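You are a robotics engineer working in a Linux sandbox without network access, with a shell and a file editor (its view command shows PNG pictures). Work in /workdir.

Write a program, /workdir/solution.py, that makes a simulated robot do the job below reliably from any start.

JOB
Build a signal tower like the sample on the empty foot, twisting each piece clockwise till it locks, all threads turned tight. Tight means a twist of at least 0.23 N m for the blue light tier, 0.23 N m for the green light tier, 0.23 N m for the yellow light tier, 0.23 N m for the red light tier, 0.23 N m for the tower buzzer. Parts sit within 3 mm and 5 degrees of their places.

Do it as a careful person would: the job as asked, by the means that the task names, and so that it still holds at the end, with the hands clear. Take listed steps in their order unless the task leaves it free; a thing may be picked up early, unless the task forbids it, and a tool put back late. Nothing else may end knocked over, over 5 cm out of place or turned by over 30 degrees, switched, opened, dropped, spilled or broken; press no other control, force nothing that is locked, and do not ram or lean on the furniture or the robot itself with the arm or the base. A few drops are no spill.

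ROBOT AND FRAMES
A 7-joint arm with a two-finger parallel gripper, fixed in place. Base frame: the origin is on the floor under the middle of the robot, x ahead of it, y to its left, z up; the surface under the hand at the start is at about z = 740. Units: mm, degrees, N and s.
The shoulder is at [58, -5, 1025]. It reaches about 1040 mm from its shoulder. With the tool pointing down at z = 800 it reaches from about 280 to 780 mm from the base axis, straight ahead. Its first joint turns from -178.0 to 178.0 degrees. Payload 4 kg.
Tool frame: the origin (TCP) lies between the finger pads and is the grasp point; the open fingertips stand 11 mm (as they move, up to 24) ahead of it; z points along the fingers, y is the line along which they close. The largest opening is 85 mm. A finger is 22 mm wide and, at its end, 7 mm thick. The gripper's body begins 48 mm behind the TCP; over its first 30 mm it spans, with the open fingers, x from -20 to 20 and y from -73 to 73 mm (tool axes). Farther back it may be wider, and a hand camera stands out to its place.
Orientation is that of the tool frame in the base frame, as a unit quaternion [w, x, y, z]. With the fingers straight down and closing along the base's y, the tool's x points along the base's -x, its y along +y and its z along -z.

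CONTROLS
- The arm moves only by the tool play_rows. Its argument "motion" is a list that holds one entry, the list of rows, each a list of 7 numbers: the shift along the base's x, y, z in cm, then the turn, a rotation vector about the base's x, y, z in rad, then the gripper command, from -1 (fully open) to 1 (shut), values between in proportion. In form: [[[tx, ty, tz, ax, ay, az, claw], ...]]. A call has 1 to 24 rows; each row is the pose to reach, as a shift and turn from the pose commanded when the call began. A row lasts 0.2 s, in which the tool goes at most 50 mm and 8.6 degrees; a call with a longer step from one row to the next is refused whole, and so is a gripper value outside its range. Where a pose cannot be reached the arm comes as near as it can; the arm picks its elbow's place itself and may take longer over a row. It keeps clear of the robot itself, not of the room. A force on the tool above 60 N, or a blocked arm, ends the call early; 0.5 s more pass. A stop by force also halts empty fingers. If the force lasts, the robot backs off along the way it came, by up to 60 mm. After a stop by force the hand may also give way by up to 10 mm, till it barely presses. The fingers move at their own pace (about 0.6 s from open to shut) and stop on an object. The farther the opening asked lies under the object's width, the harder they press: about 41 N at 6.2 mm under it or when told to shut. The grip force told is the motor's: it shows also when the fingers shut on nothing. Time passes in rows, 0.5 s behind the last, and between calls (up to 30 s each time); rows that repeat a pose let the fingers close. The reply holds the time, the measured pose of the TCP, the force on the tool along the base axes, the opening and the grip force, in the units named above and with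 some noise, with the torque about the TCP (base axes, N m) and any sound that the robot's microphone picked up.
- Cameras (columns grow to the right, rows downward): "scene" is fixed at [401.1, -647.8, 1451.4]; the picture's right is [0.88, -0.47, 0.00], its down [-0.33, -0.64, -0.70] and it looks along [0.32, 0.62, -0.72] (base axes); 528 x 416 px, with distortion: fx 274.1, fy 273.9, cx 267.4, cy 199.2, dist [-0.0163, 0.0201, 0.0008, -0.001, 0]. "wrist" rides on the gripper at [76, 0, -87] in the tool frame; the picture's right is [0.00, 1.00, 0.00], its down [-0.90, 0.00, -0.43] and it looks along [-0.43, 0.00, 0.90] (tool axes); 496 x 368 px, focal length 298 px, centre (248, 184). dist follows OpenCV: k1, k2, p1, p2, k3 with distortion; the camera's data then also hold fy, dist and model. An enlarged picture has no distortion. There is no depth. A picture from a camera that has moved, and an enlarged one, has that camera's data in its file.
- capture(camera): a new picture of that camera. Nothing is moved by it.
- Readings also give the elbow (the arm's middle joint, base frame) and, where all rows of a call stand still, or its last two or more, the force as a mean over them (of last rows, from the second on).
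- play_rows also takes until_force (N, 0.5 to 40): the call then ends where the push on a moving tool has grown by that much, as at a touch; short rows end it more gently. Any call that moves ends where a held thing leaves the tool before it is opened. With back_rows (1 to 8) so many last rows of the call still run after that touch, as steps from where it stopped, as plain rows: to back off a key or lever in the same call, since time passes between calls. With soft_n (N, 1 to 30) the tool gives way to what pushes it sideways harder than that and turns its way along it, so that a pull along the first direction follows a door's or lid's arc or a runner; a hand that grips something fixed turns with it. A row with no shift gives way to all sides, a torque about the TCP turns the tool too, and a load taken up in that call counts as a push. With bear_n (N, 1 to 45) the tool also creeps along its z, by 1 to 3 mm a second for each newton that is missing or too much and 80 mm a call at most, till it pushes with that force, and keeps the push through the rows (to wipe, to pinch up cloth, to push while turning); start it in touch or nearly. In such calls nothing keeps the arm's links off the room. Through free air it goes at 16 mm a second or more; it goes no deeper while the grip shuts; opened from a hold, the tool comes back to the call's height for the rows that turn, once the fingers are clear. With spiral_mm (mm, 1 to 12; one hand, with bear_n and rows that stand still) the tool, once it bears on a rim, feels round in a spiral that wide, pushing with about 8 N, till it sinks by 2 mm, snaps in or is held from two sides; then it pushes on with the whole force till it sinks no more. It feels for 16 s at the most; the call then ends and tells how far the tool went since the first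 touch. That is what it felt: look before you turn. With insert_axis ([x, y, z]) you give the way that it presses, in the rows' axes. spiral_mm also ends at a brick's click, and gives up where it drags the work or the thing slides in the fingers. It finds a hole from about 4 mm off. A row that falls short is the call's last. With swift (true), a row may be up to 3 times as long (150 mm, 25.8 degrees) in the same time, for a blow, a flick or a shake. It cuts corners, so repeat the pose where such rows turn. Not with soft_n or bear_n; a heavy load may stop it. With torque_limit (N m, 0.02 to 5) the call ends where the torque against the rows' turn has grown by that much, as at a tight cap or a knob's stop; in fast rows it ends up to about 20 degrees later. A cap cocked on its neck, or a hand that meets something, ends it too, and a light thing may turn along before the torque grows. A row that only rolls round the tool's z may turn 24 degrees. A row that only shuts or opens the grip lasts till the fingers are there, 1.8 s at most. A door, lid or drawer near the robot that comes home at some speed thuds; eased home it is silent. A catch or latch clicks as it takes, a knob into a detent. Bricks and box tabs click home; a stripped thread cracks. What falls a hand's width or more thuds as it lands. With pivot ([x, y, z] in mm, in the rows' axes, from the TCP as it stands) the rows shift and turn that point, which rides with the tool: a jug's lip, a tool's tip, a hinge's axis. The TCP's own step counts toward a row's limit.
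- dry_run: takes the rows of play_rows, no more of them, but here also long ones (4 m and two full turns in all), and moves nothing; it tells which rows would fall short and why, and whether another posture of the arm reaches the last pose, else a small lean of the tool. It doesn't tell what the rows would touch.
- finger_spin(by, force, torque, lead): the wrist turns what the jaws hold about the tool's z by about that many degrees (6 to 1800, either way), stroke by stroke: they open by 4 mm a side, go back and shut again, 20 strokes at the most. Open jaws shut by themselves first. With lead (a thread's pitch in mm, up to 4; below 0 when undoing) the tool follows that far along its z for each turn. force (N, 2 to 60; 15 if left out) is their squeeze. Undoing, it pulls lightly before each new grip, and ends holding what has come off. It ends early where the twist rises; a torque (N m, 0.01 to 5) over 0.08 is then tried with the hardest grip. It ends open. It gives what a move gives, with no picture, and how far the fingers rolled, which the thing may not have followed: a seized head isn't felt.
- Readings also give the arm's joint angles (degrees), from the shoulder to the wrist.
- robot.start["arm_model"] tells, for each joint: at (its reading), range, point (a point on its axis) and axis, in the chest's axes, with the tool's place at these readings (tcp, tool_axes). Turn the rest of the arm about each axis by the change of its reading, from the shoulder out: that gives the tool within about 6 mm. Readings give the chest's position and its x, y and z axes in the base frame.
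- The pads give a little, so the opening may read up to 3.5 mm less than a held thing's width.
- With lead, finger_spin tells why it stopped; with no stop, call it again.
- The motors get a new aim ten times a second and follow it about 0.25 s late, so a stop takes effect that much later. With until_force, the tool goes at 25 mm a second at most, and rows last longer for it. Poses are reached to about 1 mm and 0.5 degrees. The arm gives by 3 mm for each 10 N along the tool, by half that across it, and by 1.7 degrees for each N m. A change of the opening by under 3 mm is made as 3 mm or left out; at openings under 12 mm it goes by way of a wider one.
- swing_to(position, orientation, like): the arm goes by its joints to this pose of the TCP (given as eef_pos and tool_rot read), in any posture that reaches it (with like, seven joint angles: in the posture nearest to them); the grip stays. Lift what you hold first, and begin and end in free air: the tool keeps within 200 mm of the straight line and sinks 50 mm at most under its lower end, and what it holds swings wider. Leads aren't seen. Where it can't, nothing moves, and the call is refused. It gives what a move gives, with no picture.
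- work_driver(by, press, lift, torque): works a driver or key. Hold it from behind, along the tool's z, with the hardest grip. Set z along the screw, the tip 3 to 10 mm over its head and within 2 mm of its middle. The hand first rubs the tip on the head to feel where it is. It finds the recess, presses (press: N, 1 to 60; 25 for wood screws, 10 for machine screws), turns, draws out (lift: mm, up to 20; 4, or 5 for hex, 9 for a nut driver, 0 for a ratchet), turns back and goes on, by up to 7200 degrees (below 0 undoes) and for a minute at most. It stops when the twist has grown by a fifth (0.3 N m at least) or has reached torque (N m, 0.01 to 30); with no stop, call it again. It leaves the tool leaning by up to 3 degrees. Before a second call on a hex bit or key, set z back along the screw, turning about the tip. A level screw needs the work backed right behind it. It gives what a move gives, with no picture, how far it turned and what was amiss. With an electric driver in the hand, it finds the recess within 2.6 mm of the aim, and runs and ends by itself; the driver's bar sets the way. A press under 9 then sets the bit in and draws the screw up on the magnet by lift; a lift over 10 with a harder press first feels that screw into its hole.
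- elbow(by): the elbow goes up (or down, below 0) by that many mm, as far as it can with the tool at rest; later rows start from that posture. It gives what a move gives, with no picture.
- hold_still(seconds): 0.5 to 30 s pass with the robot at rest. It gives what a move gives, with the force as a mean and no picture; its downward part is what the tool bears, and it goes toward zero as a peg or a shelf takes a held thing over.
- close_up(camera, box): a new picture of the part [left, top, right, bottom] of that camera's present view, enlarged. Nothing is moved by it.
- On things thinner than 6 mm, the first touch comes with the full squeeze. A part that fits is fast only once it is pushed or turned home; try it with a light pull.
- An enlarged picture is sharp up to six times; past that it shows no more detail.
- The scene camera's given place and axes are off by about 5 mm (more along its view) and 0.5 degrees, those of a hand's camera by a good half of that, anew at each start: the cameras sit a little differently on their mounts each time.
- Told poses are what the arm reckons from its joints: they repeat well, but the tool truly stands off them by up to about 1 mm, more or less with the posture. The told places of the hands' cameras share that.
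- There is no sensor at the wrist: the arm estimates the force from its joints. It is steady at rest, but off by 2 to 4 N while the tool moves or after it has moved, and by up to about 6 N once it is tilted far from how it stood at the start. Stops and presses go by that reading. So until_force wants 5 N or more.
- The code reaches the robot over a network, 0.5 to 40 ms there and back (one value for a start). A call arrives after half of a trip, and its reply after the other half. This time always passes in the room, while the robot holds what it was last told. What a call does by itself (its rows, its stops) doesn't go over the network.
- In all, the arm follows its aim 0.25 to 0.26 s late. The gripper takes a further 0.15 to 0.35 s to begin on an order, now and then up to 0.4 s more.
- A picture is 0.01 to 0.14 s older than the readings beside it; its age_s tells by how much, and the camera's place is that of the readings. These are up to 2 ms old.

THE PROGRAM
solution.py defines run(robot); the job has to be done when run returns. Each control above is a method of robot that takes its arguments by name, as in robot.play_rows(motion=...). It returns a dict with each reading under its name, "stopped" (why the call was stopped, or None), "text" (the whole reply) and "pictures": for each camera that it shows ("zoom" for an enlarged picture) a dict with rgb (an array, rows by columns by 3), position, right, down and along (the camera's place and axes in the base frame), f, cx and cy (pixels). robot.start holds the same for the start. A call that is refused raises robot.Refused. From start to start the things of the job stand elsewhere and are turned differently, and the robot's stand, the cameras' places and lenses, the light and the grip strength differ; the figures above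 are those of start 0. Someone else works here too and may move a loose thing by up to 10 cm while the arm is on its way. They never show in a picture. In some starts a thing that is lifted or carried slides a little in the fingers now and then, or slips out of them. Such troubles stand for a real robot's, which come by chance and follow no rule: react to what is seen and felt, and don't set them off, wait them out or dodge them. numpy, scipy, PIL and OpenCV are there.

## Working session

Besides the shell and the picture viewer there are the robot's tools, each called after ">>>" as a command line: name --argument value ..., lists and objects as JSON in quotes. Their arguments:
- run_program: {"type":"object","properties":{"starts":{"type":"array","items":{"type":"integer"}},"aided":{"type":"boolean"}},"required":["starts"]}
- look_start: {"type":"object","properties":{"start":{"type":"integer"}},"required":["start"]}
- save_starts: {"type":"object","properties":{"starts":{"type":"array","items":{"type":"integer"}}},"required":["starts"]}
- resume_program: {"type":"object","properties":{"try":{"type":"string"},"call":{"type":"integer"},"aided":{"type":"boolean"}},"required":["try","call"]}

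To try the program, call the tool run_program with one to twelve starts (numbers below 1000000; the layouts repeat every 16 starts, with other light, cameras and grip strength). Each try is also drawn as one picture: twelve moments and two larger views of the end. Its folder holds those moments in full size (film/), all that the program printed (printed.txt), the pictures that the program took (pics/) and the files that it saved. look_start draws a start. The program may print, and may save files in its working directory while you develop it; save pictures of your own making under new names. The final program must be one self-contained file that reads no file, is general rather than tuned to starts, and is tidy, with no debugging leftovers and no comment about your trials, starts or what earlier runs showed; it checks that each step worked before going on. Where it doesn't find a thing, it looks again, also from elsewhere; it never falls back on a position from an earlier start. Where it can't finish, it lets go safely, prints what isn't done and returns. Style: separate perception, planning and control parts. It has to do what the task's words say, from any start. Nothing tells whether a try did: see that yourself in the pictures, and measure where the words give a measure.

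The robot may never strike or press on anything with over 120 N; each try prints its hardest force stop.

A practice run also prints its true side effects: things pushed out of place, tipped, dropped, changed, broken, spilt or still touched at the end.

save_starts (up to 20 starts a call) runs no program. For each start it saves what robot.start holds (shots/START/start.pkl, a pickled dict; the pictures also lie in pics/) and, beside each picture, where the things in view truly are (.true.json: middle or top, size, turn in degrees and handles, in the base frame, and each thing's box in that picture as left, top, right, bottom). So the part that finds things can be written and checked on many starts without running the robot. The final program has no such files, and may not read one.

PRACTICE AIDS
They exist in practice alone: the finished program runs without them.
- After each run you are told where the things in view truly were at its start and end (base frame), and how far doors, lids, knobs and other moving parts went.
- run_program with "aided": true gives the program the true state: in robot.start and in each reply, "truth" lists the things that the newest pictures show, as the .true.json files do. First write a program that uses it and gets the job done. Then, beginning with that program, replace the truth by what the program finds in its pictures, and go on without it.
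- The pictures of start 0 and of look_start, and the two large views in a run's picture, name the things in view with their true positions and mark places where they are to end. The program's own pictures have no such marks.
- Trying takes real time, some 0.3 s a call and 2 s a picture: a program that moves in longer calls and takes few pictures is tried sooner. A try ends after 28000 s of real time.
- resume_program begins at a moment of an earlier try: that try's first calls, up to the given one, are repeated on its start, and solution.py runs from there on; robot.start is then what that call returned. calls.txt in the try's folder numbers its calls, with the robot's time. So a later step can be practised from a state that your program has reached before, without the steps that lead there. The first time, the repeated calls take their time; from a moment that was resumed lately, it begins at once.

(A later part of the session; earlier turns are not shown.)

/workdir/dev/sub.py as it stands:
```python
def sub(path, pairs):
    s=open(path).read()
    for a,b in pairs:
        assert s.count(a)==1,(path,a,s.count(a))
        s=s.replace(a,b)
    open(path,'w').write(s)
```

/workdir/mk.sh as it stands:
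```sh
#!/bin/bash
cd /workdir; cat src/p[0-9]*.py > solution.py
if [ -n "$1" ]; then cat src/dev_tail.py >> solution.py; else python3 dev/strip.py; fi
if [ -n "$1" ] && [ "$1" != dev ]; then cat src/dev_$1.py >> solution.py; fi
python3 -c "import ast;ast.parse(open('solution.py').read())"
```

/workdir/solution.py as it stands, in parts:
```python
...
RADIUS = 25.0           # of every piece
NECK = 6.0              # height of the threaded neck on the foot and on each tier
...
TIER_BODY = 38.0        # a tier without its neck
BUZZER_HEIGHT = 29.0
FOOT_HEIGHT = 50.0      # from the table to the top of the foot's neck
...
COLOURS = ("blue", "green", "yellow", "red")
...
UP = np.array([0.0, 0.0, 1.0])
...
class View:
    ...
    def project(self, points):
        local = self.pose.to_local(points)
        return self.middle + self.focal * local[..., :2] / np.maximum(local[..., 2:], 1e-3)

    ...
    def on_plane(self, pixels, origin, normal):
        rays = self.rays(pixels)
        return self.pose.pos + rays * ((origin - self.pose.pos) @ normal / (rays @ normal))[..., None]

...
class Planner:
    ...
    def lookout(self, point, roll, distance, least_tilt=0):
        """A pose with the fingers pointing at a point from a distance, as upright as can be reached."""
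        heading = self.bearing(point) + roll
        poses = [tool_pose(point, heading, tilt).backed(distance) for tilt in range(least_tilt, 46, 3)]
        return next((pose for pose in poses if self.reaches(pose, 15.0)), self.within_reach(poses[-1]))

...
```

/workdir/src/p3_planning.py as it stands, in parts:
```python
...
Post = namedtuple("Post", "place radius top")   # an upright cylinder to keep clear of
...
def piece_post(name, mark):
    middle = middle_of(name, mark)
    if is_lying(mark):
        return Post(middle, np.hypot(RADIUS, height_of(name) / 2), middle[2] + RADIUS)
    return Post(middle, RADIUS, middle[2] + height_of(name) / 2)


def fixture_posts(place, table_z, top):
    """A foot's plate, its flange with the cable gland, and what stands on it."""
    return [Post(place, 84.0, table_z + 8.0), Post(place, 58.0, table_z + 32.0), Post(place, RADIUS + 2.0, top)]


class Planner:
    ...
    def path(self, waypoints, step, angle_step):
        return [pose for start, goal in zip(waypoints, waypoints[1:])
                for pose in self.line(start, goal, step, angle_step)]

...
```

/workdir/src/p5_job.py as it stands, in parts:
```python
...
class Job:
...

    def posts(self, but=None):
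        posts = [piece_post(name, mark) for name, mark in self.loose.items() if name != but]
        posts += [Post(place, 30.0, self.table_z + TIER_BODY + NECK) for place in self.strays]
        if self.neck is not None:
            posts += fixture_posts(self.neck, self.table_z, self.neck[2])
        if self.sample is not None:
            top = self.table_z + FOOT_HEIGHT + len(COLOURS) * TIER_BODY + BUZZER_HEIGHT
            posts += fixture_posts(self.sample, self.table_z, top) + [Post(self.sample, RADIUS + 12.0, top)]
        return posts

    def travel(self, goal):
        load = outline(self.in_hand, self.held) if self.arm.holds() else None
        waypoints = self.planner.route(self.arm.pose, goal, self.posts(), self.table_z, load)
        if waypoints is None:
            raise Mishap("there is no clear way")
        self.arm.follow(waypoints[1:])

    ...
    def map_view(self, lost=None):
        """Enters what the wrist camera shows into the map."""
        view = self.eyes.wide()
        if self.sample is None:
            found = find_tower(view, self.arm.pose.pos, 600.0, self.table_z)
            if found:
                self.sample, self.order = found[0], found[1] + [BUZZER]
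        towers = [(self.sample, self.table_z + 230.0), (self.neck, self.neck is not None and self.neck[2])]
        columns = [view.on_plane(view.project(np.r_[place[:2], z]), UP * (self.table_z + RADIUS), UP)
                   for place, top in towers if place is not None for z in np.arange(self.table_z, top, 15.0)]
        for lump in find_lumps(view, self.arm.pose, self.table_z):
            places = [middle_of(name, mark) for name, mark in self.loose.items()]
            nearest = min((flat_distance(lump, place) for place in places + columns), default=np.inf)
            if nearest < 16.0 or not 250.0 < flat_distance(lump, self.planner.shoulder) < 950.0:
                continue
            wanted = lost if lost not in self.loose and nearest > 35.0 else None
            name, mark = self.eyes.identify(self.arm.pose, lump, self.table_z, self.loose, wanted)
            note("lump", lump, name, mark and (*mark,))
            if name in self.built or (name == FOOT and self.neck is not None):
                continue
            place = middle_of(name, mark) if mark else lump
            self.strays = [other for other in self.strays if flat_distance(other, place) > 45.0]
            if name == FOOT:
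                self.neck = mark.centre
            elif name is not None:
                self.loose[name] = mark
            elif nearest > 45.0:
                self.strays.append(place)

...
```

View /workdir/runs/026_start61/film.png

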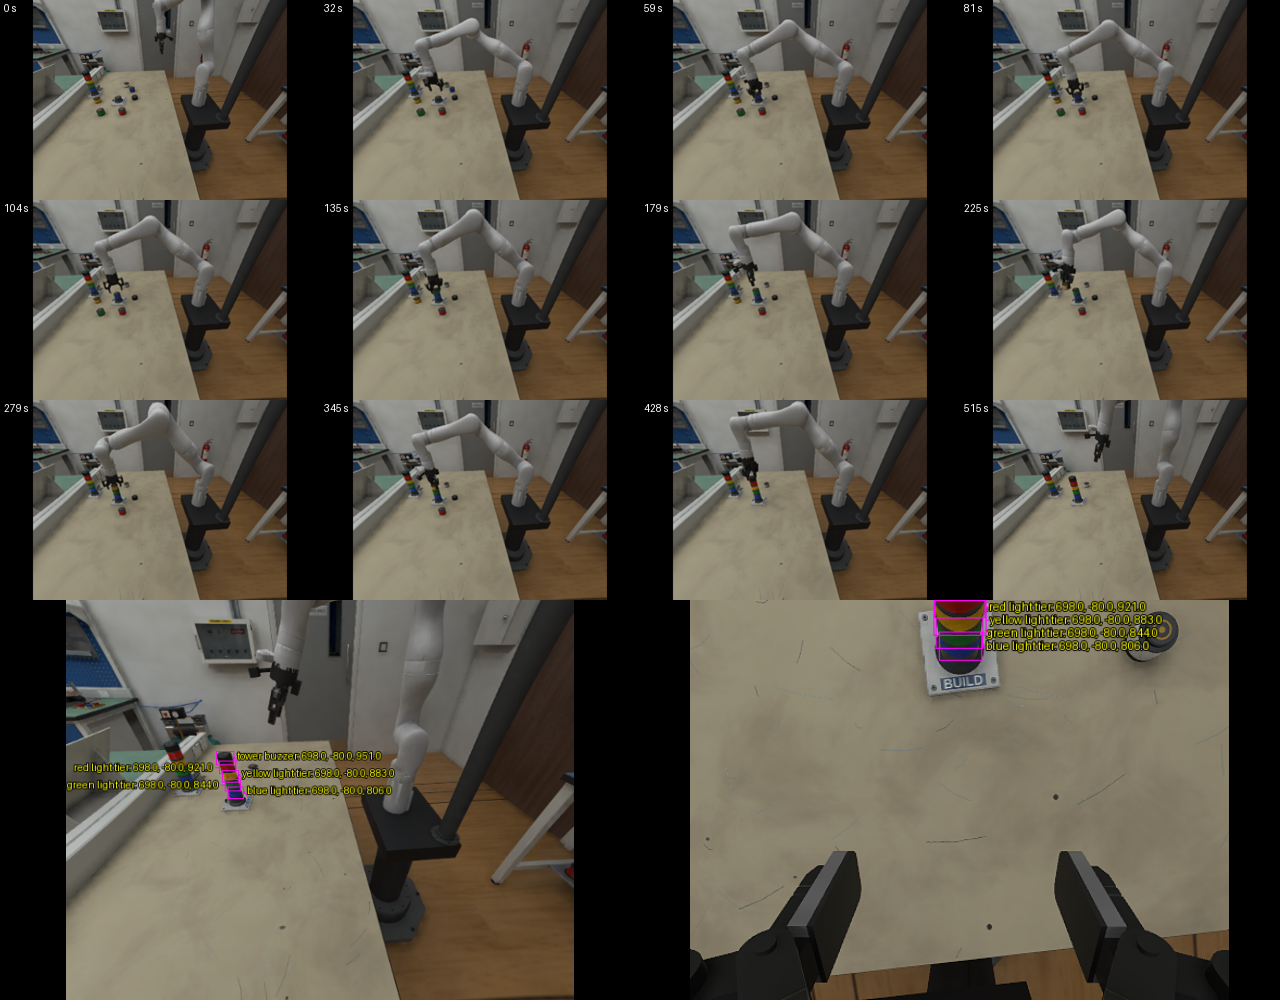

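```bash
cd /workdir && grep -vE "^lump" runs/026_start61/log.txt | cut -c1-420 | head -190
```

```text
      truth 1 blu (610, -234, 762, -180, 0)
      truth 1 gre (789, 57, 762, -79, 0)
      truth 1 yel (872, -93, 762, -39, 0)
      truth 1 red (639, 61, 762, -174, 0)
      truth 1 buz (571, -108, 754, 62, 0)
hint (array([ 947.9, -210. ,  784. ]), ['blue', 'green', 'yellow', 'red'])
      truth 3 whi (678, -330, 762, -90, 0)
{'blue': [606.0, -234.0, 784.0], 'green': [788.0, 58.0, 784.0], 'yellow': [870.0, -93.0, 784.0], 'buzzer': [568.0, -106.0, 769.0], 'other': [675.0, -330.0, 784.0], 'red': [635.0, 60.0, 784.0]} [array([ 928.4, -283.1,  765. ])] [ 937.5 -201.   784. ] ['blue', 'green', 'yellow', 'red', 'buzzer']
mount [ 1.5 -1.1  4.1] [ 0.3 -0.  -0.1] [698.  -81.1 790.3]
grip blue [ 606.5 -233.9  769.3] [0. 0. 1.] 0 0 43.0
held blue [ 609.4 -235.3  783.2] [0.8 0.2] local [  0.1   0.3 -14.4]
      truth 35 blu (698, -79, 839, -109, 1)
held blue [697.7 -81.  860. ] [ 0.5 -0.4] local [ -0.1   0.1 -14.6]
      truth 37 blu (699, -80, 820, -109, 1)
held blue [698.1 -82.  841.4] [-0.3 -0.3] local [ -0.1  -0.  -14.3]
held blue [698.4 -80.1 840. ] [-0.4 -0.2] local [  0.3   0.1 -14.4]
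held blue [697.5 -81.4 840.8] [0.3 0.1] local [  0.1   0.  -14.3]
      truth 43 blu (698, -80, 808, -109, 0)
   touch 3.9
held blue [697.9 -81.5 829.3] [0.5 0.5] local [  0.2   0.1 -14.4]
      truth 45 blu (698, -80, 807, 172, 0)
   steps 112.0 [0.19, 0.29, 0.28, 0.35, 0.29, 0.23, 0.12, 0.16, 0.21, 0.43, 0.34, 0.31, 0.26, 0.3, 0.28, 0.2, 0.27, 0.29, 0.34, 0.33, 0.45, 0.5, 0.57, 0.55, 0.56, 0.5, 0.58, 0.64, 0.5, 0.45, 0.42, 0.42, 0.41, 0.38, 0.39, 0.38, 0.33]
   steady [0.52, 0.54, 0.45]
held blue [698.2 -80.6 827.3] [ 0.5 -0.8] local [ -0.4  -0.3 -14.1]
   steady [0.02, 0.02, 0.02]
twist blue 112.0 0.48
placed blue True (array([0. , 0.1, 0.1]), array([-0.2,  0.2]))
grip green [787.9  58.  769.3] [0. 0. 1.] 0 6 38.0
held green [789.2  56.2 783.3] [0.8 0.1] local [  0.4  -0.4 -13.1]
      truth 102 gre (698, -80, 877, -36, 1)
held green [697.9 -81.4 898.1] [0.2 0.3] local [  0.3   0.1 -13. ]
      truth 104 gre (699, -79, 857, -36, 1)
held green [698.  -80.1 878.3] [-0.5  0.2] local [  0.4  -0.4 -12.9]
held green [698.4 -81.5 878.4] [-0.3 -0.5] local [  0.5  -0.2 -13.1]
      truth 108 gre (698, -80, 846, -36, 0)
held green [697.8 -81.1 867.7] [0.  0.3] local [  0.8  -0.5 -13.2]
      truth 110 gre (698, -80, 845, -116, 0)
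   steps 114.25 [-0.06, -0.02, -0.03, -0.04, 0.13, 0.05, -0.08, -0.02, -0.03, -0.05, -0.05, -0.05, 0.02, 0.15, 0.11, 0.02, 0.16, 0.32, 0.39, 0.38, 0.44, 0.35, 0.26, 0.34, 0.36, 0.41, 0.4, 0.32, 0.28, 0.34, 0.34, 0.3, 0.28, 0.25, 0.29, 0.29, 0.19, 0.17, 0.04, 0.02]
   steady [0.3, 0.3, 0.3]
held green [698.3 -81.4 865.8] [ 1.6 -3.1] local [  1.   -0.6 -13.4]
   steady [0.02, 0.03, 0.03]
twist green 114.25 0.27
placed green False (array([ 0. , -0.2,  0.3]), array([-0.2,  0.3]))
grip green [698.  -81.  851.4] [0. 0. 1.] 55 0 3.0
held green [697.9 -81.1 865.5] [0.6 0.6] local [  0.5  -0.3 -13.2]
   steps 9.75 [0.42, 0.37, 0.38, 0.4, 0.44, 0.49, 0.53, 0.52, 0.58, 0.62, 0.65, 0.8]
   steady [0.73, 0.67, 0.7]
held green [698.1 -81.4 865.7] [0.6 0.3] local [  2.3  -0.1 -13.4]
   steady [-0.06, -0.06, -0.05]
twist green 9.75 0.76
placed green True (array([-0.2, -0.2,  0.1]), array([-0.2,  0.3]))
grip yellow [870.3 -92.7 769.3] [0. 0. 1.] -35 24 17.0
held yellow [872.7 -93.  783.8] [-1.9  0.6] local [  5.2   0.6 -12.6]
      truth 202 yel (740, -49, 915, 46, 2)
      truth 203 yel (696, -81, 914, 46, 2)
held yellow [696.4 -81.2 935.2] [0.2 1.6] local [  5.2  -0.1 -12.4]
      truth 205 yel (698, -80, 896, 46, 1)
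held yellow [698.6 -81.  917.1] [-0.2 -0.2] local [  5.2   0.1 -12.3]
held yellow [698.  -81.2 916.4] [0.3 0.4] local [  5.3   0.3 -12.2]
      truth 209 yel (699, -80, 886, 45, 3)
held yellow [700.2 -79.3 906.9] [1.6 2. ] local [  8.    0.1 -11.9]
      truth 211 yel (698, -80, 883, -34, 0)
   steps 114.25 [0.09, 0.04, -0.04, -0.08, -0.1, -0.08, -0.15, -0.07, -0.09, -0.02, 0.02, -0.11, -0.08, 0.03, 0.1, 0.06, 0.1, 0.1, 0.0, 0.08, 0.04, 0.0, -0.01, 0.22, 0.23, 0.28, 0.27, 0.27, 0.24, 0.1, 0.06, 0.04, -0.02, -0.13, -0.23, -0.19, -0.11, -0.02, -0.02, 0.06]
   steady [0.31, 0.32, 0.3]
held yellow [698.2 -81.  904.2] [-1.1  1.5] local [  7.9   0.2 -11.9]
   steady [-0.15, -0.15, -0.14]
twist yellow 114.25 0.46
placed yellow False (array([0.3, 0.3, 0.3]), array([-0.3,  0.1]))
grip yellow [697.9 -81.2 889.6] [0. 0. 1.] 55 0 3.0
held yellow [697.8 -81.2 903.8] [0.5 0.4] local [ -0.6   0.1 -13.9]
   steps 21.75 [0.35, 0.37, 0.43, 0.4, 0.54, 0.5, 0.54, 0.52, 0.58, 0.52, 0.44, 0.33, 0.44, 0.36, 0.35, 0.39, 0.37, 0.38, 0.5, 0.51, 0.39, 0.35, 0.29, 0.27, 0.27, 0.16, 0.16, 0.26]
   steady [0.4, 0.39, 0.39]
held yellow [697.8 -81.  903.9] [0.2 0.3] local [ -0.7  -0.1 -14.5]
   steady [0.15, 0.15, 0.15]
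twist yellow 21.75 0.24
placed yellow False (array([ 0.3, -0.1,  0.5]), array([-0.3,  0.2]))
grip yellow [697.9 -81.2 889.6] [0. 0. 1.] 55 0 3.0
held yellow [697.5 -81.3 903.9] [0.6 0.6] local [ -0.5   0.  -14.6]
   steps 6.75 [0.51, 0.52, 0.53, 0.54, 0.62, 0.62, 0.7, 0.74]
   steady [0.8, 0.83, 0.82]
held yellow [697.7 -81.2 904. ] [0.3 0.3] local [ -1.   -0.  -14.8]
   steady [0.1, 0.1, 0.09]
twist yellow 6.75 0.72
placed yellow True (array([0.1, 0.1, 0.2]), array([-0.3,  0.3]))
grip red [635.5  59.8 769.3] [0. 0. 1.] 0 0 19.0
held red [638.9  60.  783.3] [0.3 0.1] local [ -0.5   0.2 -14.2]
      truth 347 red (690, -62, 953, -132, 0)
      truth 348 red (698, -80, 954, -132, 0)
held red [697.8 -80.8 974.8] [0.5 0.3] local [ -0.6  -0.1 -14.4]
      truth 350 red (699, -80, 933, -131, 1)
held red [698.3 -81.6 954.2] [-0.1 -0.2] local [ -0.7   0.5 -14.3]
      truth 352 red (698, -80, 923, -131, 0)
held red [697.9 -81.4 943.8] [0.6 0.5] local [ -0.3  -0.1 -13.9]
      truth 354 red (698, -80, 921, 149, 0)
   steps 91.75 [0.15, 0.15, 0.2, 0.18, 0.15, 0.2, 0.23, 0.33, 0.37, 0.54]
   steady [0.72, 0.71, 0.69]
held red [697.8 -80.8 941.9] [ 1.4 -0.5] local [ -0.    0.2 -14. ]
   steady [0.06, 0.06, 0.05]
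twist red 91.75 0.65
placed red True (array([-0.1,  0.1,  0.3]), array([-0.2,  0.2]))
grip buzzer [ 568.  -106.5  769.3] [0. 0. 1.] 0 6 20.0
held buzzer [ 570.7 -108.9  768.4] [0.2 0. ] local [-0.6  0.1  0.4]
      truth 384 buz (697, -80, 999, 121, 0)
      truth 385 buz (698, -80, 984, 121, 0)
held buzzer [697.5 -80.3 998.4] [-0.2 -0. ] local [-0.3 -0.1  0.3]
      truth 387 buz (697, -81, 964, 121, 0)
held buzzer [697.6 -81.5 978. ] [-0.2 -0.1] local [-0.2  0.1  0.1]
      truth 389 buz (698, -80, 953, 122, 0)
held buzzer [697.9 -81.4 967.4] [-0.2  0. ] local [-0.7 -0.1  0.2]
      truth 391 buz (698, -80, 952, 42, 0)
   steps 114.25 [-0.01, -0.03, 0.0, 0.04, 0.09, 0.03, -0.04, -0.09, 0.03, 0.01, 0.0, 0.05, 0.13, 0.2, 0.26, 0.34, 0.31, 0.36, 0.34, 0.45, 0.34, 0.35, 0.18, 0.14, 0.07, -0.05, 0.1, 0.11, 0.16, 0.16, 0.16, 0.13, 0.08, 0.01, 0.03, 0.0, -0.03, -0.03, -0.21, -0.05]
   steady [0.3, 0.29, 0.28]
held buzzer [698.2 -81.1 965.5] [0.  0.1] local [-1.1  0.3  0.4]
   steady [0.0, 0.0, 0.0]
twist buzzer 114.25 0.29
placed buzzer False (array([0. , 0.2, 0.3]), array([-0.1,  0. ]))
grip buzzer [697.9 -80.9 966.1] [0. 0. 1.] 55 0 3.0
held buzzer [697.9 -80.9 965.5] [0.1 0.1] local [ 0.7 -0.3  1.5]
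   steps 9.75 [0.29, 0.2, 0.24, 0.24, 0.33, 0.37, 0.44, 0.5, 0.56, 0.59, 0.64, 0.7]
   steady [0.79, 0.78, 0.77]
held buzzer [697.9 -81.1 965.4] [-0.1  0.2] local [ 0.5 -0.   1.2]
   steady [0.18, 0.18, 0.19]
twist buzzer 9.75 0.6
placed buzzer True (array([0.2, 0.1, 0.2]), array([-0.2,  0.1]))
grip force 20.7 calls 476
```

```bash
cd /workdir && python3 - <<'EOF'
import sys; sys.path.insert(0,'dev')
from sub import sub
sub('src/p5_job.py', [
('''    def posts(self, but=None):
        posts = [piece_post(name, mark) for name, mark in self.loose.items() if name != but]
        posts += [Post(place, 30.0, self.table_z + TIER_BODY + NECK) for place in self.strays]
        if self.neck is not None:
            posts += fixture_posts(self.neck, self.table_z, self.neck[2])
        if self.sample is not None:
            top = self.table_z + FOOT_HEIGHT + len(COLOURS) * TIER_BODY + BUZZER_HEIGHT
            posts += fixture_posts(self.sample, self.table_z, top) + [Post(self.sample, RADIUS + 12.0, top)]
        return posts
''','''    def towers(self):
        """The new tower and the sample, as far as they are known; the sample's place is known less well."""
        towers = []
        if self.neck is not None:
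            towers.append(Post(self.neck, RADIUS + 2.0, self.neck[2]))
        if self.sample is not None:
            top = self.table_z + FOOT_HEIGHT + len(COLOURS) * TIER_BODY + BUZZER_HEIGHT
            towers.append(Post(self.sample, RADIUS + 12.0, top))
        return towers

    def posts(self, but=None):
        posts = [piece_post(name, mark) for name, mark in self.loose.items() if name != but]
        posts += [Post(place, 30.0, self.table_z + TIER_BODY + NECK) for place in self.strays]
        for tower in self.towers():
            posts += [tower, *foot_posts(tower.place, self.table_z)]
        return posts
'''),
('''        towers = [(self.sample, self.table_z + 230.0), (self.neck, self.neck is not None and self.neck[2])]
        columns = [view.on_plane(view.project(np.r_[place[:2], z]), UP * (self.table_z + RADIUS), UP)
                   for place, top in towers if place is not None for z in np.arange(self.table_z, top, 15.0)]
''','''        columns = [view.on_plane(view.project(np.r_[tower.place[:2], z]), UP * (self.table_z + RADIUS), UP)
                   for tower in self.towers() for z in np.arange(self.table_z, tower.top, 15.0)]
'''),
])
sub('src/p3_planning.py', [
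('''def fixture_posts(place, table_z, top):
    """A foot's plate, its flange with the cable gland, and what stands on it."""
    return [Post(place, 84.0, table_z + 8.0), Post(place, 58.0, table_z + 32.0), Post(place, RADIUS + 2.0, top)]
''','''def foot_posts(place, table_z):
    """A foot's plate, and its flange with the cable gland."""
    return [Post(place, 84.0, table_z + 8.0), Post(place, 58.0, table_z + 32.0)]
'''),
])
EOF
tail -c 200 src/p2_perception.py | cat -A | tail -4; printf '\n\n' >> src/p2_perception.py; ./mk.sh; grep -n -B3 -A1 "^# =====" solution.py | head -70; grep -nE "open\(|print\(|import |truth|note" solution.py; sed -n '/^# The job/,$p' solution.py
```

```text
 = find_upright(view, lump, table_z)$
        fallen = lost and name in (None, OTHER) and find_fallen(view, tool, lost, lump, table_z, others)$
        return (lost, fallen) if fallen else (name, mark)$
12-from scipy.optimize import least_squares, minimize
13-from scipy.spatial.transform import Rotation
14-
15:# ======================================================================================
16-# The kit, and geometry helpers
17:# ======================================================================================
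18-
--
137-        return Pose(pivot + rotation @ (self.pos - pivot), rotation @ self.rot)
138-
139-
140:# ======================================================================================
141-# Perception
142:# ======================================================================================
143-
--
553-        return (lost, fallen) if fallen else (name, mark)
554-
555-
556:# ======================================================================================
557-# Planning
558:# ======================================================================================
559-
--
828-                tool_pose(self.at(bearing, 440.0, table_z + 360.0), bearing, 20.0))
829-
830-
831:# ======================================================================================
832-# Control
833:# ======================================================================================
834-
--
942-        return angle
943-
944-
945:# ======================================================================================
946-# The job
947:# ======================================================================================
948-
4:together. Lengths are in mm and angles in degrees, in the robot's base frame unless noted.
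6:import contextlib
7:import itertools
8:from collections import namedtuple
10:import cv2
11:import numpy as np
12:from scipy.optimize import least_squares, minimize
13:from scipy.spatial.transform import Rotation
1302:            print(f"The hand could not be drawn clear: {trouble}.")
1309:        print("The tower is built and tight:", ", ".join(job.built))
1312:        print(f"Stopped ({trouble}). Not done: {', '.join(missing)}.")
# The job
# ======================================================================================

ROUNDS = 24             # for each piece; standing a fallen one up takes several
PATIENCE = 8            # tries in a row that may end the same way
TIGHT = 0.23            # N m, as asked
SLIDES = (0.0, -4.0, 4.0, -8.0, -12.0, -17.0, -22.0)   # how far a piece may have slid in the fingers


class Job:
    """Keeps the map of the table and works through the sample's pieces."""

    def __init__(self, robot):
        self.troubles = (Mishap, robot.Refused)
        self.planner = Planner(robot.start)
        self.arm = Arm(robot, self.planner)
        self.eyes = Eyes(robot, self.arm.pose)
        self.table_z = TABLE_Z
        self.loose = {}         # name: mark, for the pieces that are neither built in nor in the hand
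        self.strays = []        # places of things without a name
        self.sample = None      # the sample's place
        self.order = []         # the pieces that it is made of, from the bottom up
        self.built = []
        self.neck = None        # the middle of the top of the tower so far; at first, of the foot
        self.in_hand = None     # the name of the piece in the hand
        self.held = None        # its mark, in the tool's frame

    # ---- Getting about ----

    def towers(self):
        """The new tower and the sample, as far as they are known; the sample's place is known less well."""
        towers = []
        if self.neck is not None:
            towers.append(Post(self.neck, RADIUS + 2.0, self.neck[2]))
        if self.sample is not None:
            top = self.table_z + FOOT_HEIGHT + len(COLOURS) * TIER_BODY + BUZZER_HEIGHT
            towers.append(Post(self.sample, RADIUS + 12.0, top))
        return towers

    def posts(self, but=None):
        posts = [piece_post(name, mark) for name, mark in self.loose.items() if name != but]
        posts += [Post(place, 30.0, self.table_z + TIER_BODY + NECK) for place in self.strays]
        for tower in self.towers():
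            posts += [tower, *foot_posts(tower.place, self.table_z)]
        return posts

    def travel(self, goal):
        load = outline(self.in_hand, self.held) if self.arm.holds() else None
        waypoints = self.planner.route(self.arm.pose, goal, self.posts(), self.table_z, load)
        if waypoints is None:
            raise Mishap("there is no clear way")
        self.arm.follow(waypoints[1:])

    def unwind(self):
        """Lifts the hand high and brings the arm back into its usual posture, as far as that goes."""
        tool = self.arm.pose
        high = self.planner.overviews(self.planner.bearing(tool.pos), self.table_z)[1]
        with contextlib.suppress(*self.troubles):
            for rise in np.arange(100.0, high.pos[2] - tool.pos[2] + 20.0, 100.0):
                self.arm.swing(self.planner.within_reach(tool.shifted(rise * UP)), keep_posture=True)
            self.arm.swing(high)

    # ---- Looking ----

    def map_view(self, lost=None):
        """Enters what the wrist camera shows into the map."""
        view = self.eyes.wide()
        if self.sample is None:
            found = find_tower(view, self.arm.pose.pos, 600.0, self.table_z)
            if found:
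                self.sample, self.order = found[0], found[1] + [BUZZER]
        columns = [view.on_plane(view.project(np.r_[tower.place[:2], z]), UP * (self.table_z + RADIUS), UP)
                   for tower in self.towers() for z in np.arange(self.table_z, tower.top, 15.0)]
        for lump in find_lumps(view, self.arm.pose, self.table_z):
            places = [middle_of(name, mark) for name, mark in self.loose.items()]
            nearest = min((flat_distance(lump, place) for place in places + columns), default=np.inf)
            if nearest < 16.0 or not 250.0 < flat_distance(lump, self.planner.shoulder) < 950.0:
                continue
            wanted = lost if lost not in self.loose and nearest > 35.0 else None
            name, mark = self.eyes.identify(self.arm.pose, lump, self.table_z, self.loose, wanted)
            if name in self.built or (name == FOOT and self.neck is not None):
                continue
            place = middle_of(name, mark) if mark else lump
            self.strays = [other for other in self.strays if flat_distance(other, place) > 45.0]
            if name == FOOT:
                self.neck = mark.centre
            elif name is not None:
                self.loose[name] = mark
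            elif nearest > 45.0:
                self.strays.append(place)

    def scan(self, bearing, views, done, lost=None):
        """Looks over the table beside a bearing, far (row 0) or near (row 1), until done() holds."""
        for side, row in views:
            if abs(bearing + side) < 135.0 and not done():
                self.travel(self.planner.overviews(bearing + side, self.table_z)[row])
                self.map_view(lost)
        return done()

    def survey(self):
        """Finds the foot, the sample and the loose pieces."""
        hint = find_tower(self.eyes.scene(), self.planner.shoulder, 1100.0, self.table_z, step=6.0)
        bearing = self.planner.bearing(hint[0] if hint else self.arm.pose.pos)
        self.arm.swing(self.planner.overviews(bearing, self.table_z)[0])
        sweep = [(side, 0) for side in (0, 14, -14, -35, -60, -85, -48, 7, 35, 60, 85)]
        if not self.scan(bearing, sweep, lambda: self.neck is not None):
            raise Mishap("the empty foot isn't in sight")
        around = [(20, 0), (-20, 0), (-20, 1), (20, 1), (45, 1), (45, 0), (0, 0), (-45, 0), (-45, 1)]
        self.scan(self.planner.bearing(self.neck), around, lambda: self.order and set(self.order) <= set(self.loose))
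        if not self.order:
            raise Mishap("the sample can't be read")

    def calibrate(self):
        """Sees the foot from several sides, which gives its place and the camera's place on the hand."""
        sightings = []
        for roll, distance, tilt in ((0, 220, 0), (-90, 80, 36), (-90, 70, 0), (0, 70, 0), (90, 70, 0), (90, 80, 36)):
            self.travel(self.planner.lookout(self.neck, roll, distance, tilt))
            view = self.eyes.close(self.arm.pose, self.neck, 40.0)
            mark = view and find_mark(view, self.neck, UP, CONTACT, 20.0, rises=(0.0, 6.0, -6.0))
            if mark:
                sightings.append((view.told, view.pose.to_local(mark.centre)))
        if len(sightings) < 5:
            raise Mishap("the foot can't be measured")
        self.eyes.mount, self.neck = solve_mount(sightings)
        self.table_z = self.neck[2] - FOOT_HEIGHT
        self.loose = {name: resting(name, mark.centre, UP, self.table_z) for name, mark in self.loose.items()}

    def seat(self, name):
        """Where the middle of a piece's top is once it is locked on the tower."""
        return self.neck + UP * (height_of(name) - NECK)

    def look_at_seat(self, name):
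        """The mark of a piece that is on the tower's neck, or None."""
        seat = self.seat(name)
        self.travel(self.planner.lookout(seat, 20.0, 60.0))
        mark = self.eyes.mark(self.arm.pose, name, Mark(seat, UP), rises=(0.0, 4.0, 8.0))
        return mark if mark and np.linalg.norm(mark.centre - seat) < 18.0 else None

    def search(self, name, last):
        """Looks for a piece that isn't where it was last: round that place first, then all over."""
        mark = flat_distance(last, self.neck) < 60.0 and self.look_at_seat(name)
        if mark:
            self.loose[name] = mark
            return
        self.travel(self.planner.lookout(np.r_[last[:2], self.table_z], 0.0, 300.0))
        self.map_view(name)
        around = [(0, 0), (22, 0), (22, 1), (-22, 1), (-22, 0), (-48, 0), (-48, 1), (0, 1), (48, 1), (48, 0)]
        if not self.scan(self.planner.bearing(last), around, lambda: name in self.loose, name):
            raise Mishap("it isn't in sight")

    def held_mark(self):
        return Mark(self.arm.pose.to_world(self.held.centre), self.arm.pose.rot @ self.held.normal)

    def look_at_held(self):
        """Measures how the piece sits in the hand; returns its mark in the base frame."""
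        tool = self.arm.pose
        mark = self.arm.holds() and self.eyes.mark(tool, self.in_hand, self.held_mark(), 16.0, SLIDES)
        if not mark:
            raise Mishap("it isn't seen in the hand")
        self.held = Mark(tool.to_local(mark.centre), mark.normal @ tool.rot)
        return mark

    # ---- Taking and putting down ----

    def placing_heading(self, name, held):
        heading = self.planner.placing_heading(held, self.seat(name), self.posts(name))
        if heading is None:
            raise Mishap("the twist is out of reach")
        return heading

    def plan_grip(self, name, blocked):
        mark = self.loose[name]
        if flat_distance(mark.centre, self.neck) < RADIUS:
            point = grip_point(name, mark)
            return tool_pose(point, self.placing_heading(name, Mark(UP * (point - mark.centre), -UP)), 0.0)
        grip = self.planner.grip(name, mark, self.posts(name), blocked)
        if grip is None:
            del self.loose[name]
            raise Mishap("it is out of reach")
        return grip

    def corrected(self, name, grip, confirmed):
        """The grip, put right by a new look at the piece; None if it needs planning anew.

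        A place that was confirmed from elsewhere holds good where the piece can't be made out from here.
        """
        before = self.loose.pop(name)
        mark = self.eyes.piece(self.arm.pose, name, before, self.table_z, self.loose) or (before if confirmed else None)
        if mark is None or np.linalg.norm(middle_of(name, mark) - middle_of(name, before)) > 20.0:
            self.search(name, before.centre)
            return None
        self.loose[name] = mark
        shift = middle_of(name, mark) - middle_of(name, before)
        most_turn = 30.0 if confirmed or is_upright(mark) else 8.0
        if np.linalg.norm(shift) > 12.0 or angle_between(mark.normal, before.normal) > most_turn:
            return None
        if not is_upright(mark):
            self.loose[name] = Mark(before.centre + shift, before.normal)   # as the closing fingers will set it
        return grip.shifted(shift)

    def pick(self, name):
        """Closes the fingers on a piece, wherever it is; returns its mark."""
        blocked, places = [], []
        for _ in range(PATIENCE):
            if name not in self.loose:
                self.search(name, self.arm.pose.pos)
            places.append(middle_of(name, self.loose[name]))
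            confirmed = len(places) > 1 and np.linalg.norm(places[-1] - places[-2]) < 6.0
            grip = self.plan_grip(name, blocked)
            self.travel(grip.backed(STANDOFF))
            grip = self.corrected(name, grip, confirmed)
            if grip:
                self.arm.follow([grip.backed(44.0)])
                grip = self.corrected(name, grip, confirmed)
            if grip is None:
                continue
            if self.arm.feel(grip):
                missing = np.linalg.norm(self.arm.pose.pos - grip.pos)
                self.arm.follow([self.arm.pose.backed(5.0 if missing < 6.0 else 45.0)])
                if missing >= 6.0:
                    blocked.append(tool_heading(grip))
                    continue
            self.arm.fingers(0.0)
            mark = self.loose.pop(name)
            self.in_hand, self.held = name, Mark(self.arm.pose.to_local(mark.centre), mark.normal @ self.arm.pose.rot)
            if not self.arm.holds():
                raise Mishap("the fingers missed it")
            return self.look_at_held() if is_upright(mark) else mark
        raise Mishap("it can't be gripped")

    def release(self):
        """Opens the fingers and draws them back."""
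        self.arm.fingers(OPEN)
        self.in_hand = self.held = None
        self.arm.follow([self.arm.pose.backed(RETREAT)])

    def put_down(self):
        """Sets the held piece on a free place of the table, as near to upright as the grip allows.

        An early touch means that the place is taken; one as early elsewhere, that the piece hangs low.
        """
        allowed = 22.0
        rests = self.planner.rests(self.in_hand, self.held, self.arm.pose, self.neck, self.table_z, self.posts())
        for pose, mark in itertools.islice(rests, 4):
            self.travel(pose.shifted(60.0 * UP))
            self.arm.feel(pose.shifted(-6.0 * UP))
            early = self.arm.pose.pos[2] - pose.pos[2]
            if early < allowed:
                self.loose[self.in_hand] = mark
                self.release()
                return
            allowed = early + 6.0
        raise Mishap("there is no place to put it down")

    def free_hand(self):
        """Ends any grip without dropping what the hand still holds, and leaves the arm free to move."""
        if self.in_hand:
            self.arm.fingers(0.0)
            if not self.arm.holds() or self.sits_on_neck(self.in_hand, self.held_mark(), most_tilt=7.5):
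                self.release()
        if self.arm.cramped():
            self.unwind()
        if self.in_hand:
            self.put_down()

    # ---- Building ----

    def sits_on_neck(self, name, mark, most_tilt=3.0):
        """Whether a piece is over the neck and level, somewhere between the thread's start and its end."""
        seat = self.seat(name)
        return (flat_distance(mark.centre, seat) < 4.5 and angle_between(mark.normal, UP) < most_tilt
                and -3.0 < mark.centre[2] - seat[2] < THREAD_DROP + 1.5)

    def set_on(self, name):
        """Carries the held piece to the tower and lowers it until the thread takes; returns its mark."""
        top = self.seat(name) + THREAD_DROP * UP
        heading = self.placing_heading(name, self.held)
        self.travel(self.planner.holding(self.held, top + 30.0 * UP, heading))
        for offset in ((0, 0), (0, 0), (2, 0), (-2, 0), (0, 2), (0, -2)):
            above = top + np.r_[offset, 10.0]
            self.look_at_held()
            for _ in range(3):
                self.arm.follow([self.planner.holding(self.held, above, heading)])
                mark = self.look_at_held()
                if flat_distance(mark.centre, above) < 0.7 and angle_between(mark.normal, UP) < 1.0:
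                    break
            self.arm.feel(self.arm.pose.shifted(UP * (top[2] - 5.0 - mark.centre[2])))
            mark = self.look_at_held()
            if self.sits_on_neck(name, mark):
                return mark
            self.arm.follow([self.arm.pose.shifted(10.0 * UP)])
        raise Mishap("it doesn't go onto the neck")

    def tighten(self, name, mark, sweep):
        """Twists the held piece home and lets go; returns the torque that it bore at the end."""
        sink = 1.2 + np.clip(mark.centre[2] - self.seat(name)[2], 0.0, THREAD_DROP)
        angle = self.arm.twist(mark.centre, sink, sweep)
        loaded = self.arm.steady_torque()
        if not self.sits_on_neck(name, self.look_at_held(), most_tilt=7.5):
            back = [self.arm.pose.turned(turn(UP, part), mark.centre) for part in (angle / 2, angle)]
            self.arm.follow([*back, back[-1].shifted(15.0 * UP)])
            raise Mishap("the thread doesn't take")
        self.loose[name] = Mark(self.seat(name), UP)
        self.arm.fingers(OPEN)
        torque = loaded - self.arm.steady_torque()
        self.release()
        return torque

    def try_to_fit(self, name):
        """One go at getting a piece onto the tower and tight, from wherever it is; tells whether it is."""
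        self.free_hand()
        mark = self.pick(name)
        if self.sits_on_neck(name, mark):
            tight = self.tighten(name, mark, 1.5) > 1.3 * TIGHT
        elif is_upright(mark) and angle_between(self.held.normal, -UP) < STEEPEST_PLACING + 8.0:
            tight = self.tighten(name, self.set_on(name), THREAD_TURN - 5.0) > 2.0 * TIGHT
        else:
            self.put_down()
            return False
        mark = self.look_at_seat(name)
        if not (tight and mark and self.sits_on_neck(name, mark) and mark.centre[2] < self.seat(name)[2] + 1.5):
            return False
        del self.loose[name]
        self.built.append(name)
        self.neck = mark.centre
        return True

    def fit(self, name):
        """Goes on until a piece is built in, or until there is no headway."""
        problems = []
        while len(problems) < ROUNDS and (not problems or problems[-PATIENCE:].count(problems[-1]) < PATIENCE):
            try:
                if self.try_to_fit(name):
                    return
                problems.append("it isn't locked")
            except self.troubles as trouble:
                problems.append(str(trouble))
        raise Mishap(f"{name}: {problems[-1]}")

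    def build(self):
        self.arm.fingers(OPEN)
        self.survey()
        self.calibrate()
        for name in self.order:
            self.fit(name)

    def withdraw(self):
        """Leaves the hand empty and clear of the work; a piece that finds no place is set down right below."""
        with contextlib.suppress(*self.troubles):
            self.free_hand()
        try:
            if self.in_hand:
                self.arm.feel(self.arm.pose.shifted(UP * (self.table_z + RADIUS - self.arm.pose.pos[2])))
                self.release()
            self.travel(self.planner.overviews(self.planner.bearing(self.arm.pose.pos), self.table_z)[1])
        except self.troubles as trouble:
            print(f"The hand could not be drawn clear: {trouble}.")


def run(robot):
    job = Job(robot)
    try:
        job.build()
        print("The tower is built and tight:", ", ".join(job.built))
    except job.troubles as trouble:
        missing = [name for name in job.order if name not in job.built] or ["the whole tower"]
        print(f"Stopped ({trouble}). Not done: {', '.join(missing)}.")
    finally:
        job.withdraw()
```

```bash
cd /workdir && grep -n "def towers" src/p5_job.py && python3 - <<'EOF'
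import sys; sys.path.insert(0,'dev')
from sub import sub
sub('src/p5_job.py', [
('''        sightings = []
        for roll, distance, tilt in ((0, 220, 0), (-90, 80, 36), (-90, 70, 0), (0, 70, 0), (90, 70, 0), (90, 80, 36)):
            self.travel(self.planner.lookout(self.neck, roll, distance, tilt))
''','''        views = [(0, 220, 0), (-90, 80, 36), (-90, 70, 0), (0, 70, 0), (90, 70, 0), (90, 80, 36)]
        spares = [(60, 100, 24), (0, 140, 0), (-60, 100, 24), (-45, 70, 0), (45, 70, 0)]
        sightings = []
        for roll, distance, tilt in views + spares:
            if len(sightings) == len(views):
                break
            self.travel(self.planner.lookout(self.neck, roll, distance, tilt))
'''),
('''        if len(sightings) < 5:
''','''        if len(sightings) < len(views) - 1:
'''),
])
EOF
./mk.sh && awk 'length>120{print FNR": "length}' solution.py; grep -cE "note\(|truth|open\(" solution.py; wc -l solution.py; md5sum solution.py; cp solution.py dev/solution_final_a.py; ls runs | tail -3
```

```text
31:    def towers(self):
0
1318 solution.py
cbc1a8a63ad96452b2e435c1ed36107b  solution.py
026_start60
026_start61
026_start62
```

>>> run_program --starts '[1001,1002,1003,1004,1005,1006,1007,1008,1009,1010,1011,1012]'

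```text
start 1001: the program ran to its end; ended at 290 s after 256 calls; force stops 0; side effects: none; picture: runs/027_start1001/film.png
truly, at the start (base frame, mm): blue light tier middle [765.0, 23.0, 762.0], turned 109.0 degrees; green light tier middle [475.0, 302.0, 762.0], turned 95.0 degrees; yellow light tier middle [742.0, 242.0, 762.0], turned -22.0 degrees; red light tier middle [562.0, 300.0, 762.0], turned 103.0 degrees; tower buzzer middle [608.0, 404.0, 754.0], turned 9.0 degrees
truly, at the end (base frame, mm): blue light tier middle [648.0, 170.0, 806.0], turned 86.0 degrees; green light tier middle [648.0, 170.0, 844.0], turned 25.0 degrees; yellow light tier middle [648.0, 170.0, 883.0], turned -53.0 degrees; red light tier middle [648.0, 170.0, 921.0], turned 54.0 degrees; tower buzzer middle [648.0, 170.0, 951.0], turned -45.0 degrees; white light tier middle [628.0, -80.0, 762.0], turned -90.0 degrees
The tower is built and tight: blue, green, yellow, red, buzzer

start 1002: the program ran to its end; ended at 292 s after 258 calls; force stops 0; side effects: none; picture: runs/027_start1002/film.png
truly, at the start (base frame, mm): blue light tier middle [641.0, -107.0, 762.0], turned -71.0 degrees; green light tier middle [567.0, 177.0, 762.0], turned 167.0 degrees; yellow light tier middle [535.0, 4.0, 762.0], turned -43.0 degrees; red light tier middle [742.0, -85.0, 762.0], turned 113.0 degrees; tower buzzer middle [690.0, 137.0, 754.0], turned 40.0 degrees; white light tier middle [628.0, -230.0, 762.0], turned -90.0 degrees
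truly, at the end (base frame, mm): blue light tier middle [648.0, 20.0, 806.0], turned -169.0 degrees; green light tier middle [648.0, 20.0, 844.0], turned 114.0 degrees; yellow light tier middle [648.0, 20.0, 883.0], turned -92.0 degrees; red light tier middle [648.0, 20.0, 921.0], turned 117.0 degrees; tower buzzer middle [648.0, 20.0, 951.0], turned -3.0 degrees; white light tier middle [628.0, -230.0, 762.0], turned -90.0 degrees
The tower is built and tight: blue, green, yellow, red, buzzer

start 1003: the program ran to its end; ended at 265 s after 222 calls; force stops 0; side effects: none; picture: runs/027_start1003/film.png
truly, at the start (base frame, mm): blue light tier middle [847.0, -90.0, 762.0], turned -114.0 degrees; green light tier middle [754.0, 121.0, 762.0], turned 107.0 degrees; yellow light tier middle [572.0, 39.0, 762.0], turned 19.0 degrees; red light tier middle [614.0, -274.0, 762.0], turned 25.0 degrees; tower buzzer middle [730.0, -49.0, 754.0], turned -175.0 degrees; white light tier middle [628.0, -380.0, 762.0], turned -90.0 degrees
truly, at the end (base frame, mm): blue light tier middle [648.0, -130.0, 806.0], turned -154.0 degrees; green light tier middle [648.0, -130.0, 844.0], turned 51.0 degrees; yellow light tier middle [648.0, -130.0, 883.0], turned -33.0 degrees; red light tier middle [648.0, -130.0, 921.0], turned 34.0 degrees; tower buzzer middle [648.0, -130.0, 951.0], turned 97.0 degrees
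The tower is built and tight: blue, green, yellow, red, buzzer

start 1004: the program ran to its end; ended at 355 s after 277 calls; force stops 0; side effects: none; picture: runs/027_start1004/film.png
truly, at the start (base frame, mm): blue light tier middle [445.0, -138.0, 762.0], turned 114.0 degrees; green light tier middle [694.0, 137.0, 762.0], turned -118.0 degrees; yellow light tier middle [750.0, -303.0, 762.0], turned -102.0 degrees; red light tier middle [786.0, 5.0, 762.0], turned 83.0 degrees; tower buzzer middle [476.0, 81.0, 754.0], turned -40.0 degrees
truly, at the end (base frame, mm): blue light tier middle [648.0, -30.0, 806.0], turned 86.0 degrees; green light tier middle [648.0, -30.0, 844.0], turned -166.0 degrees; yellow light tier middle [648.0, -30.0, 883.0], turned -116.0 degrees; red light tier middle [648.0, -30.0, 921.0], turned 41.0 degrees; tower buzzer middle [648.0, -30.0, 951.0], turned 86.0 degrees; white light tier middle [628.0, -280.0, 762.0], turned -90.0 degrees
The tower is built and tight: blue, green, yellow, red, buzzer

start 1005: the program ran to its end; ended at 271 s after 220 calls; force stops 0; side effects: none; picture: runs/027_start1005/film.png
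truly, at the start (base frame, mm): blue light tier middle [610.0, -234.0, 762.0], turned -180.0 degrees; green light tier middle [789.0, 57.0, 762.0], turned -79.0 degrees; yellow light tier middle [872.0, -93.0, 762.0], turned -39.0 degrees; red light tier middle [639.0, 61.0, 762.0], turned -174.0 degrees; tower buzzer middle [571.0, -108.0, 754.0], turned 62.0 degrees
truly, at the end (base frame, mm): blue light tier middle [698.0, -80.0, 806.0], turned 161.0 degrees; green light tier middle [698.0, -80.0, 844.0], turned -125.0 degrees; yellow light tier middle [698.0, -80.0, 883.0], turned -45.0 degrees; red light tier middle [698.0, -80.0, 921.0], turned 138.0 degrees; tower buzzer middle [698.0, -80.0, 951.0], turned 167.0 degrees
The tower is built and tight: blue, green, yellow, red, buzzer

start 1006: the program ran to its end; ended at 268 s after 223 calls; force stops 0; side effects: none; picture: runs/027_start1006/film.png
truly, at the start (base frame, mm): blue light tier middle [111.0, -542.0, 762.0], turned 79.0 degrees; green light tier middle [384.0, -605.0, 762.0], turned 151.0 degrees; yellow light tier middle [0.0, -660.0, 762.0], turned 58.0 degrees; red light tier middle [351.0, -775.0, 762.0], turned -162.0 degrees; tower buzzer middle [507.0, -532.0, 754.0], turned -98.0 degrees
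truly, at the end (base frame, mm): blue light tier middle [170.0, -648.0, 806.0], turned 33.0 degrees; green light tier middle [170.0, -648.0, 844.0], turned 98.0 degrees; yellow light tier middle [170.0, -648.0, 883.0], turned 8.0 degrees; red light tier middle [170.0, -648.0, 921.0], turned 153.0 degrees; tower buzzer middle [170.0, -648.0, 951.0], turned -166.0 degrees; white light tier middle [-80.0, -628.0, 762.0], turned 180.0 degrees
The tower is built and tight: blue, green, yellow, red, buzzer

start 1007: the program ran to its end; ended at 258 s after 213 calls; force stops 0; side effects: none; picture: runs/027_start1007/film.png
truly, at the start (base frame, mm): blue light tier middle [719.0, -286.0, 762.0], turned 48.0 degrees; green light tier middle [877.0, -54.0, 762.0], turned -49.0 degrees; yellow light tier middle [498.0, -67.0, 762.0], turned -13.0 degrees; red light tier middle [781.0, 83.0, 762.0], turned -118.0 degrees; tower buzzer middle [487.0, 195.0, 754.0], turned 109.0 degrees
truly, at the end (base frame, mm): blue light tier middle [648.0, -80.0, 806.0], turned 28.0 degrees; green light tier middle [648.0, -80.0, 844.0], turned -44.0 degrees; yellow light tier middle [648.0, -80.0, 883.0], turned -47.0 degrees; red light tier middle [648.0, -80.0, 921.0], turned -167.0 degrees; tower buzzer middle [648.0, -80.0, 951.0], turned 41.0 degrees
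The tower is built and tight: blue, green, yellow, red, buzzer

start 1008: the program ran to its end; ended at 293 s after 248 calls; force stops 0; side effects: none; picture: runs/027_start1008/film.png
truly, at the start (base frame, mm): blue light tier middle [566.0, -130.0, 762.0], turned 157.0 degrees; green light tier middle [608.0, 119.0, 762.0], turned 22.0 degrees; yellow light tier middle [666.0, -373.0, 762.0], turned 163.0 degrees; red light tier middle [716.0, 67.0, 762.0], turned 69.0 degrees; tower buzzer middle [784.0, -12.0, 754.0], turned -173.0 degrees; white light tier middle [628.0, -280.0, 762.0], turned -90.0 degrees
truly, at the end (base frame, mm): blue light tier middle [648.0, -30.0, 806.0], turned 73.0 degrees; green light tier middle [648.0, -30.0, 844.0], turned -2.0 degrees; yellow light tier middle [648.0, -30.0, 883.0], turned 153.0 degrees; red light tier middle [648.0, -30.0, 921.0], turned -4.0 degrees; tower buzzer middle [648.0, -30.0, 951.0], turned 135.0 degrees; white light tier middle [628.0, -280.0, 762.0], turned -90.0 degrees
The tower is built and tight: blue, green, yellow, red, buzzer

start 1009: the program ran to its end; ended at 250 s after 212 calls; force stops 0; side effects: none; picture: runs/027_start1009/film.png
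truly, at the start (base frame, mm): blue light tier middle [65.0, -631.0, 762.0], turned 92.0 degrees; green light tier middle [168.0, -494.0, 762.0], turned 114.0 degrees; yellow light tier middle [323.0, -639.0, 762.0], turned -140.0 degrees; red light tier middle [222.0, -746.0, 762.0], turned 145.0 degrees; tower buzzer middle [503.0, -532.0, 754.0], turned -157.0 degrees; white light tier middle [-30.0, -578.0, 762.0], turned 180.0 degrees
truly, at the end (base frame, mm): blue light tier middle [220.0, -598.0, 806.0], turned 72.0 degrees; green light tier middle [220.0, -598.0, 844.0], turned 67.0 degrees; yellow light tier middle [220.0, -598.0, 883.0], turned 133.0 degrees; red light tier middle [220.0, -598.0, 921.0], turned 113.0 degrees; tower buzzer middle [220.0, -598.0, 951.0], turned 144.0 degrees; white light tier middle [-30.0, -578.0, 762.0], turned 180.0 degrees
The tower is built and tight: blue, green, yellow, red, buzzer

start 1010: the program ran to its end; ended at 307 s after 258 calls; force stops 0; side effects: none; picture: runs/027_start1010/film.png
truly, at the start (base frame, mm): blue light tier middle [437.0, 5.0, 762.0], turned -180.0 degrees; green light tier middle [745.0, -15.0, 762.0], turned -12.0 degrees; yellow light tier middle [616.0, -87.0, 762.0], turned -119.0 degrees; red light tier middle [540.0, 112.0, 762.0], turned 63.0 degrees; tower buzzer middle [632.0, 344.0, 754.0], turned -122.0 degrees; white light tier middle [628.0, -180.0, 762.0], turned -90.0 degrees
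truly, at the end (base frame, mm): blue light tier middle [648.0, 70.0, 806.0], turned 151.0 degrees; green light tier middle [648.0, 70.0, 844.0], turned 25.0 degrees; yellow light tier middle [648.0, 70.0, 883.0], turned -107.0 degrees; red light tier middle [648.0, 70.0, 921.0], turned -113.0 degrees; tower buzzer middle [648.0, 70.0, 951.0], turned 179.0 degrees; white light tier middle [628.0, -180.0, 762.0], turned -90.0 degrees
The tower is built and tight: blue, green, yellow, red, buzzer

start 1011: the program ran to its end; ended at 39 s after 55 calls; force stops 0; side effects: none; picture: runs/027_start1011/film.png
truly, at the start (base frame, mm): blue light tier middle [690.0, -56.0, 762.0], turned 83.0 degrees; green light tier middle [511.0, -31.0, 762.0], turned 146.0 degrees; yellow light tier middle [584.0, 210.0, 762.0], turned -165.0 degrees; red light tier middle [773.0, -88.0, 762.0], turned 73.0 degrees; tower buzzer middle [776.0, 77.0, 754.0], turned 50.0 degrees
truly, at the end (base frame, mm): blue light tier middle [690.0, -56.0, 762.0], turned 83.0 degrees; green light tier middle [511.0, -31.0, 762.0], turned 146.0 degrees; yellow light tier middle [584.0, 210.0, 762.0], turned -165.0 degrees; red light tier middle [773.0, -88.0, 762.0], turned 73.0 degrees; tower buzzer middle [776.0, 77.0, 754.0], turned 50.0 degrees
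Stopped (the empty foot isn't in sight). Not done: blue, green, yellow, red, buzzer.

start 1012: the program ran to its end; ended at 265 s after 217 calls; force stops 0; side effects: none; picture: runs/027_start1012/film.png
truly, at the start (base frame, mm): blue light tier middle [785.0, 34.0, 762.0], turned 157.0 degrees; green light tier middle [694.0, -182.0, 762.0], turned -52.0 degrees; yellow light tier middle [611.0, -128.0, 762.0], turned -81.0 degrees; red light tier middle [877.0, 160.0, 762.0], turned 47.0 degrees; tower buzzer middle [654.0, 285.0, 754.0], turned 40.0 degrees
truly, at the end (base frame, mm): blue light tier middle [648.0, -30.0, 806.0], turned 116.0 degrees; green light tier middle [648.0, -30.0, 844.0], turned -72.0 degrees; yellow light tier middle [648.0, -30.0, 883.0], turned -2.0 degrees; red light tier middle [648.0, -30.0, 921.0], turned -5.0 degrees; tower buzzer middle [648.0, -30.0, 951.0], turned -26.0 degrees; white light tier middle [628.0, -280.0, 762.0], turned -90.0 degrees
The tower is built and tight: blue, green, yellow, red, buzzer
```

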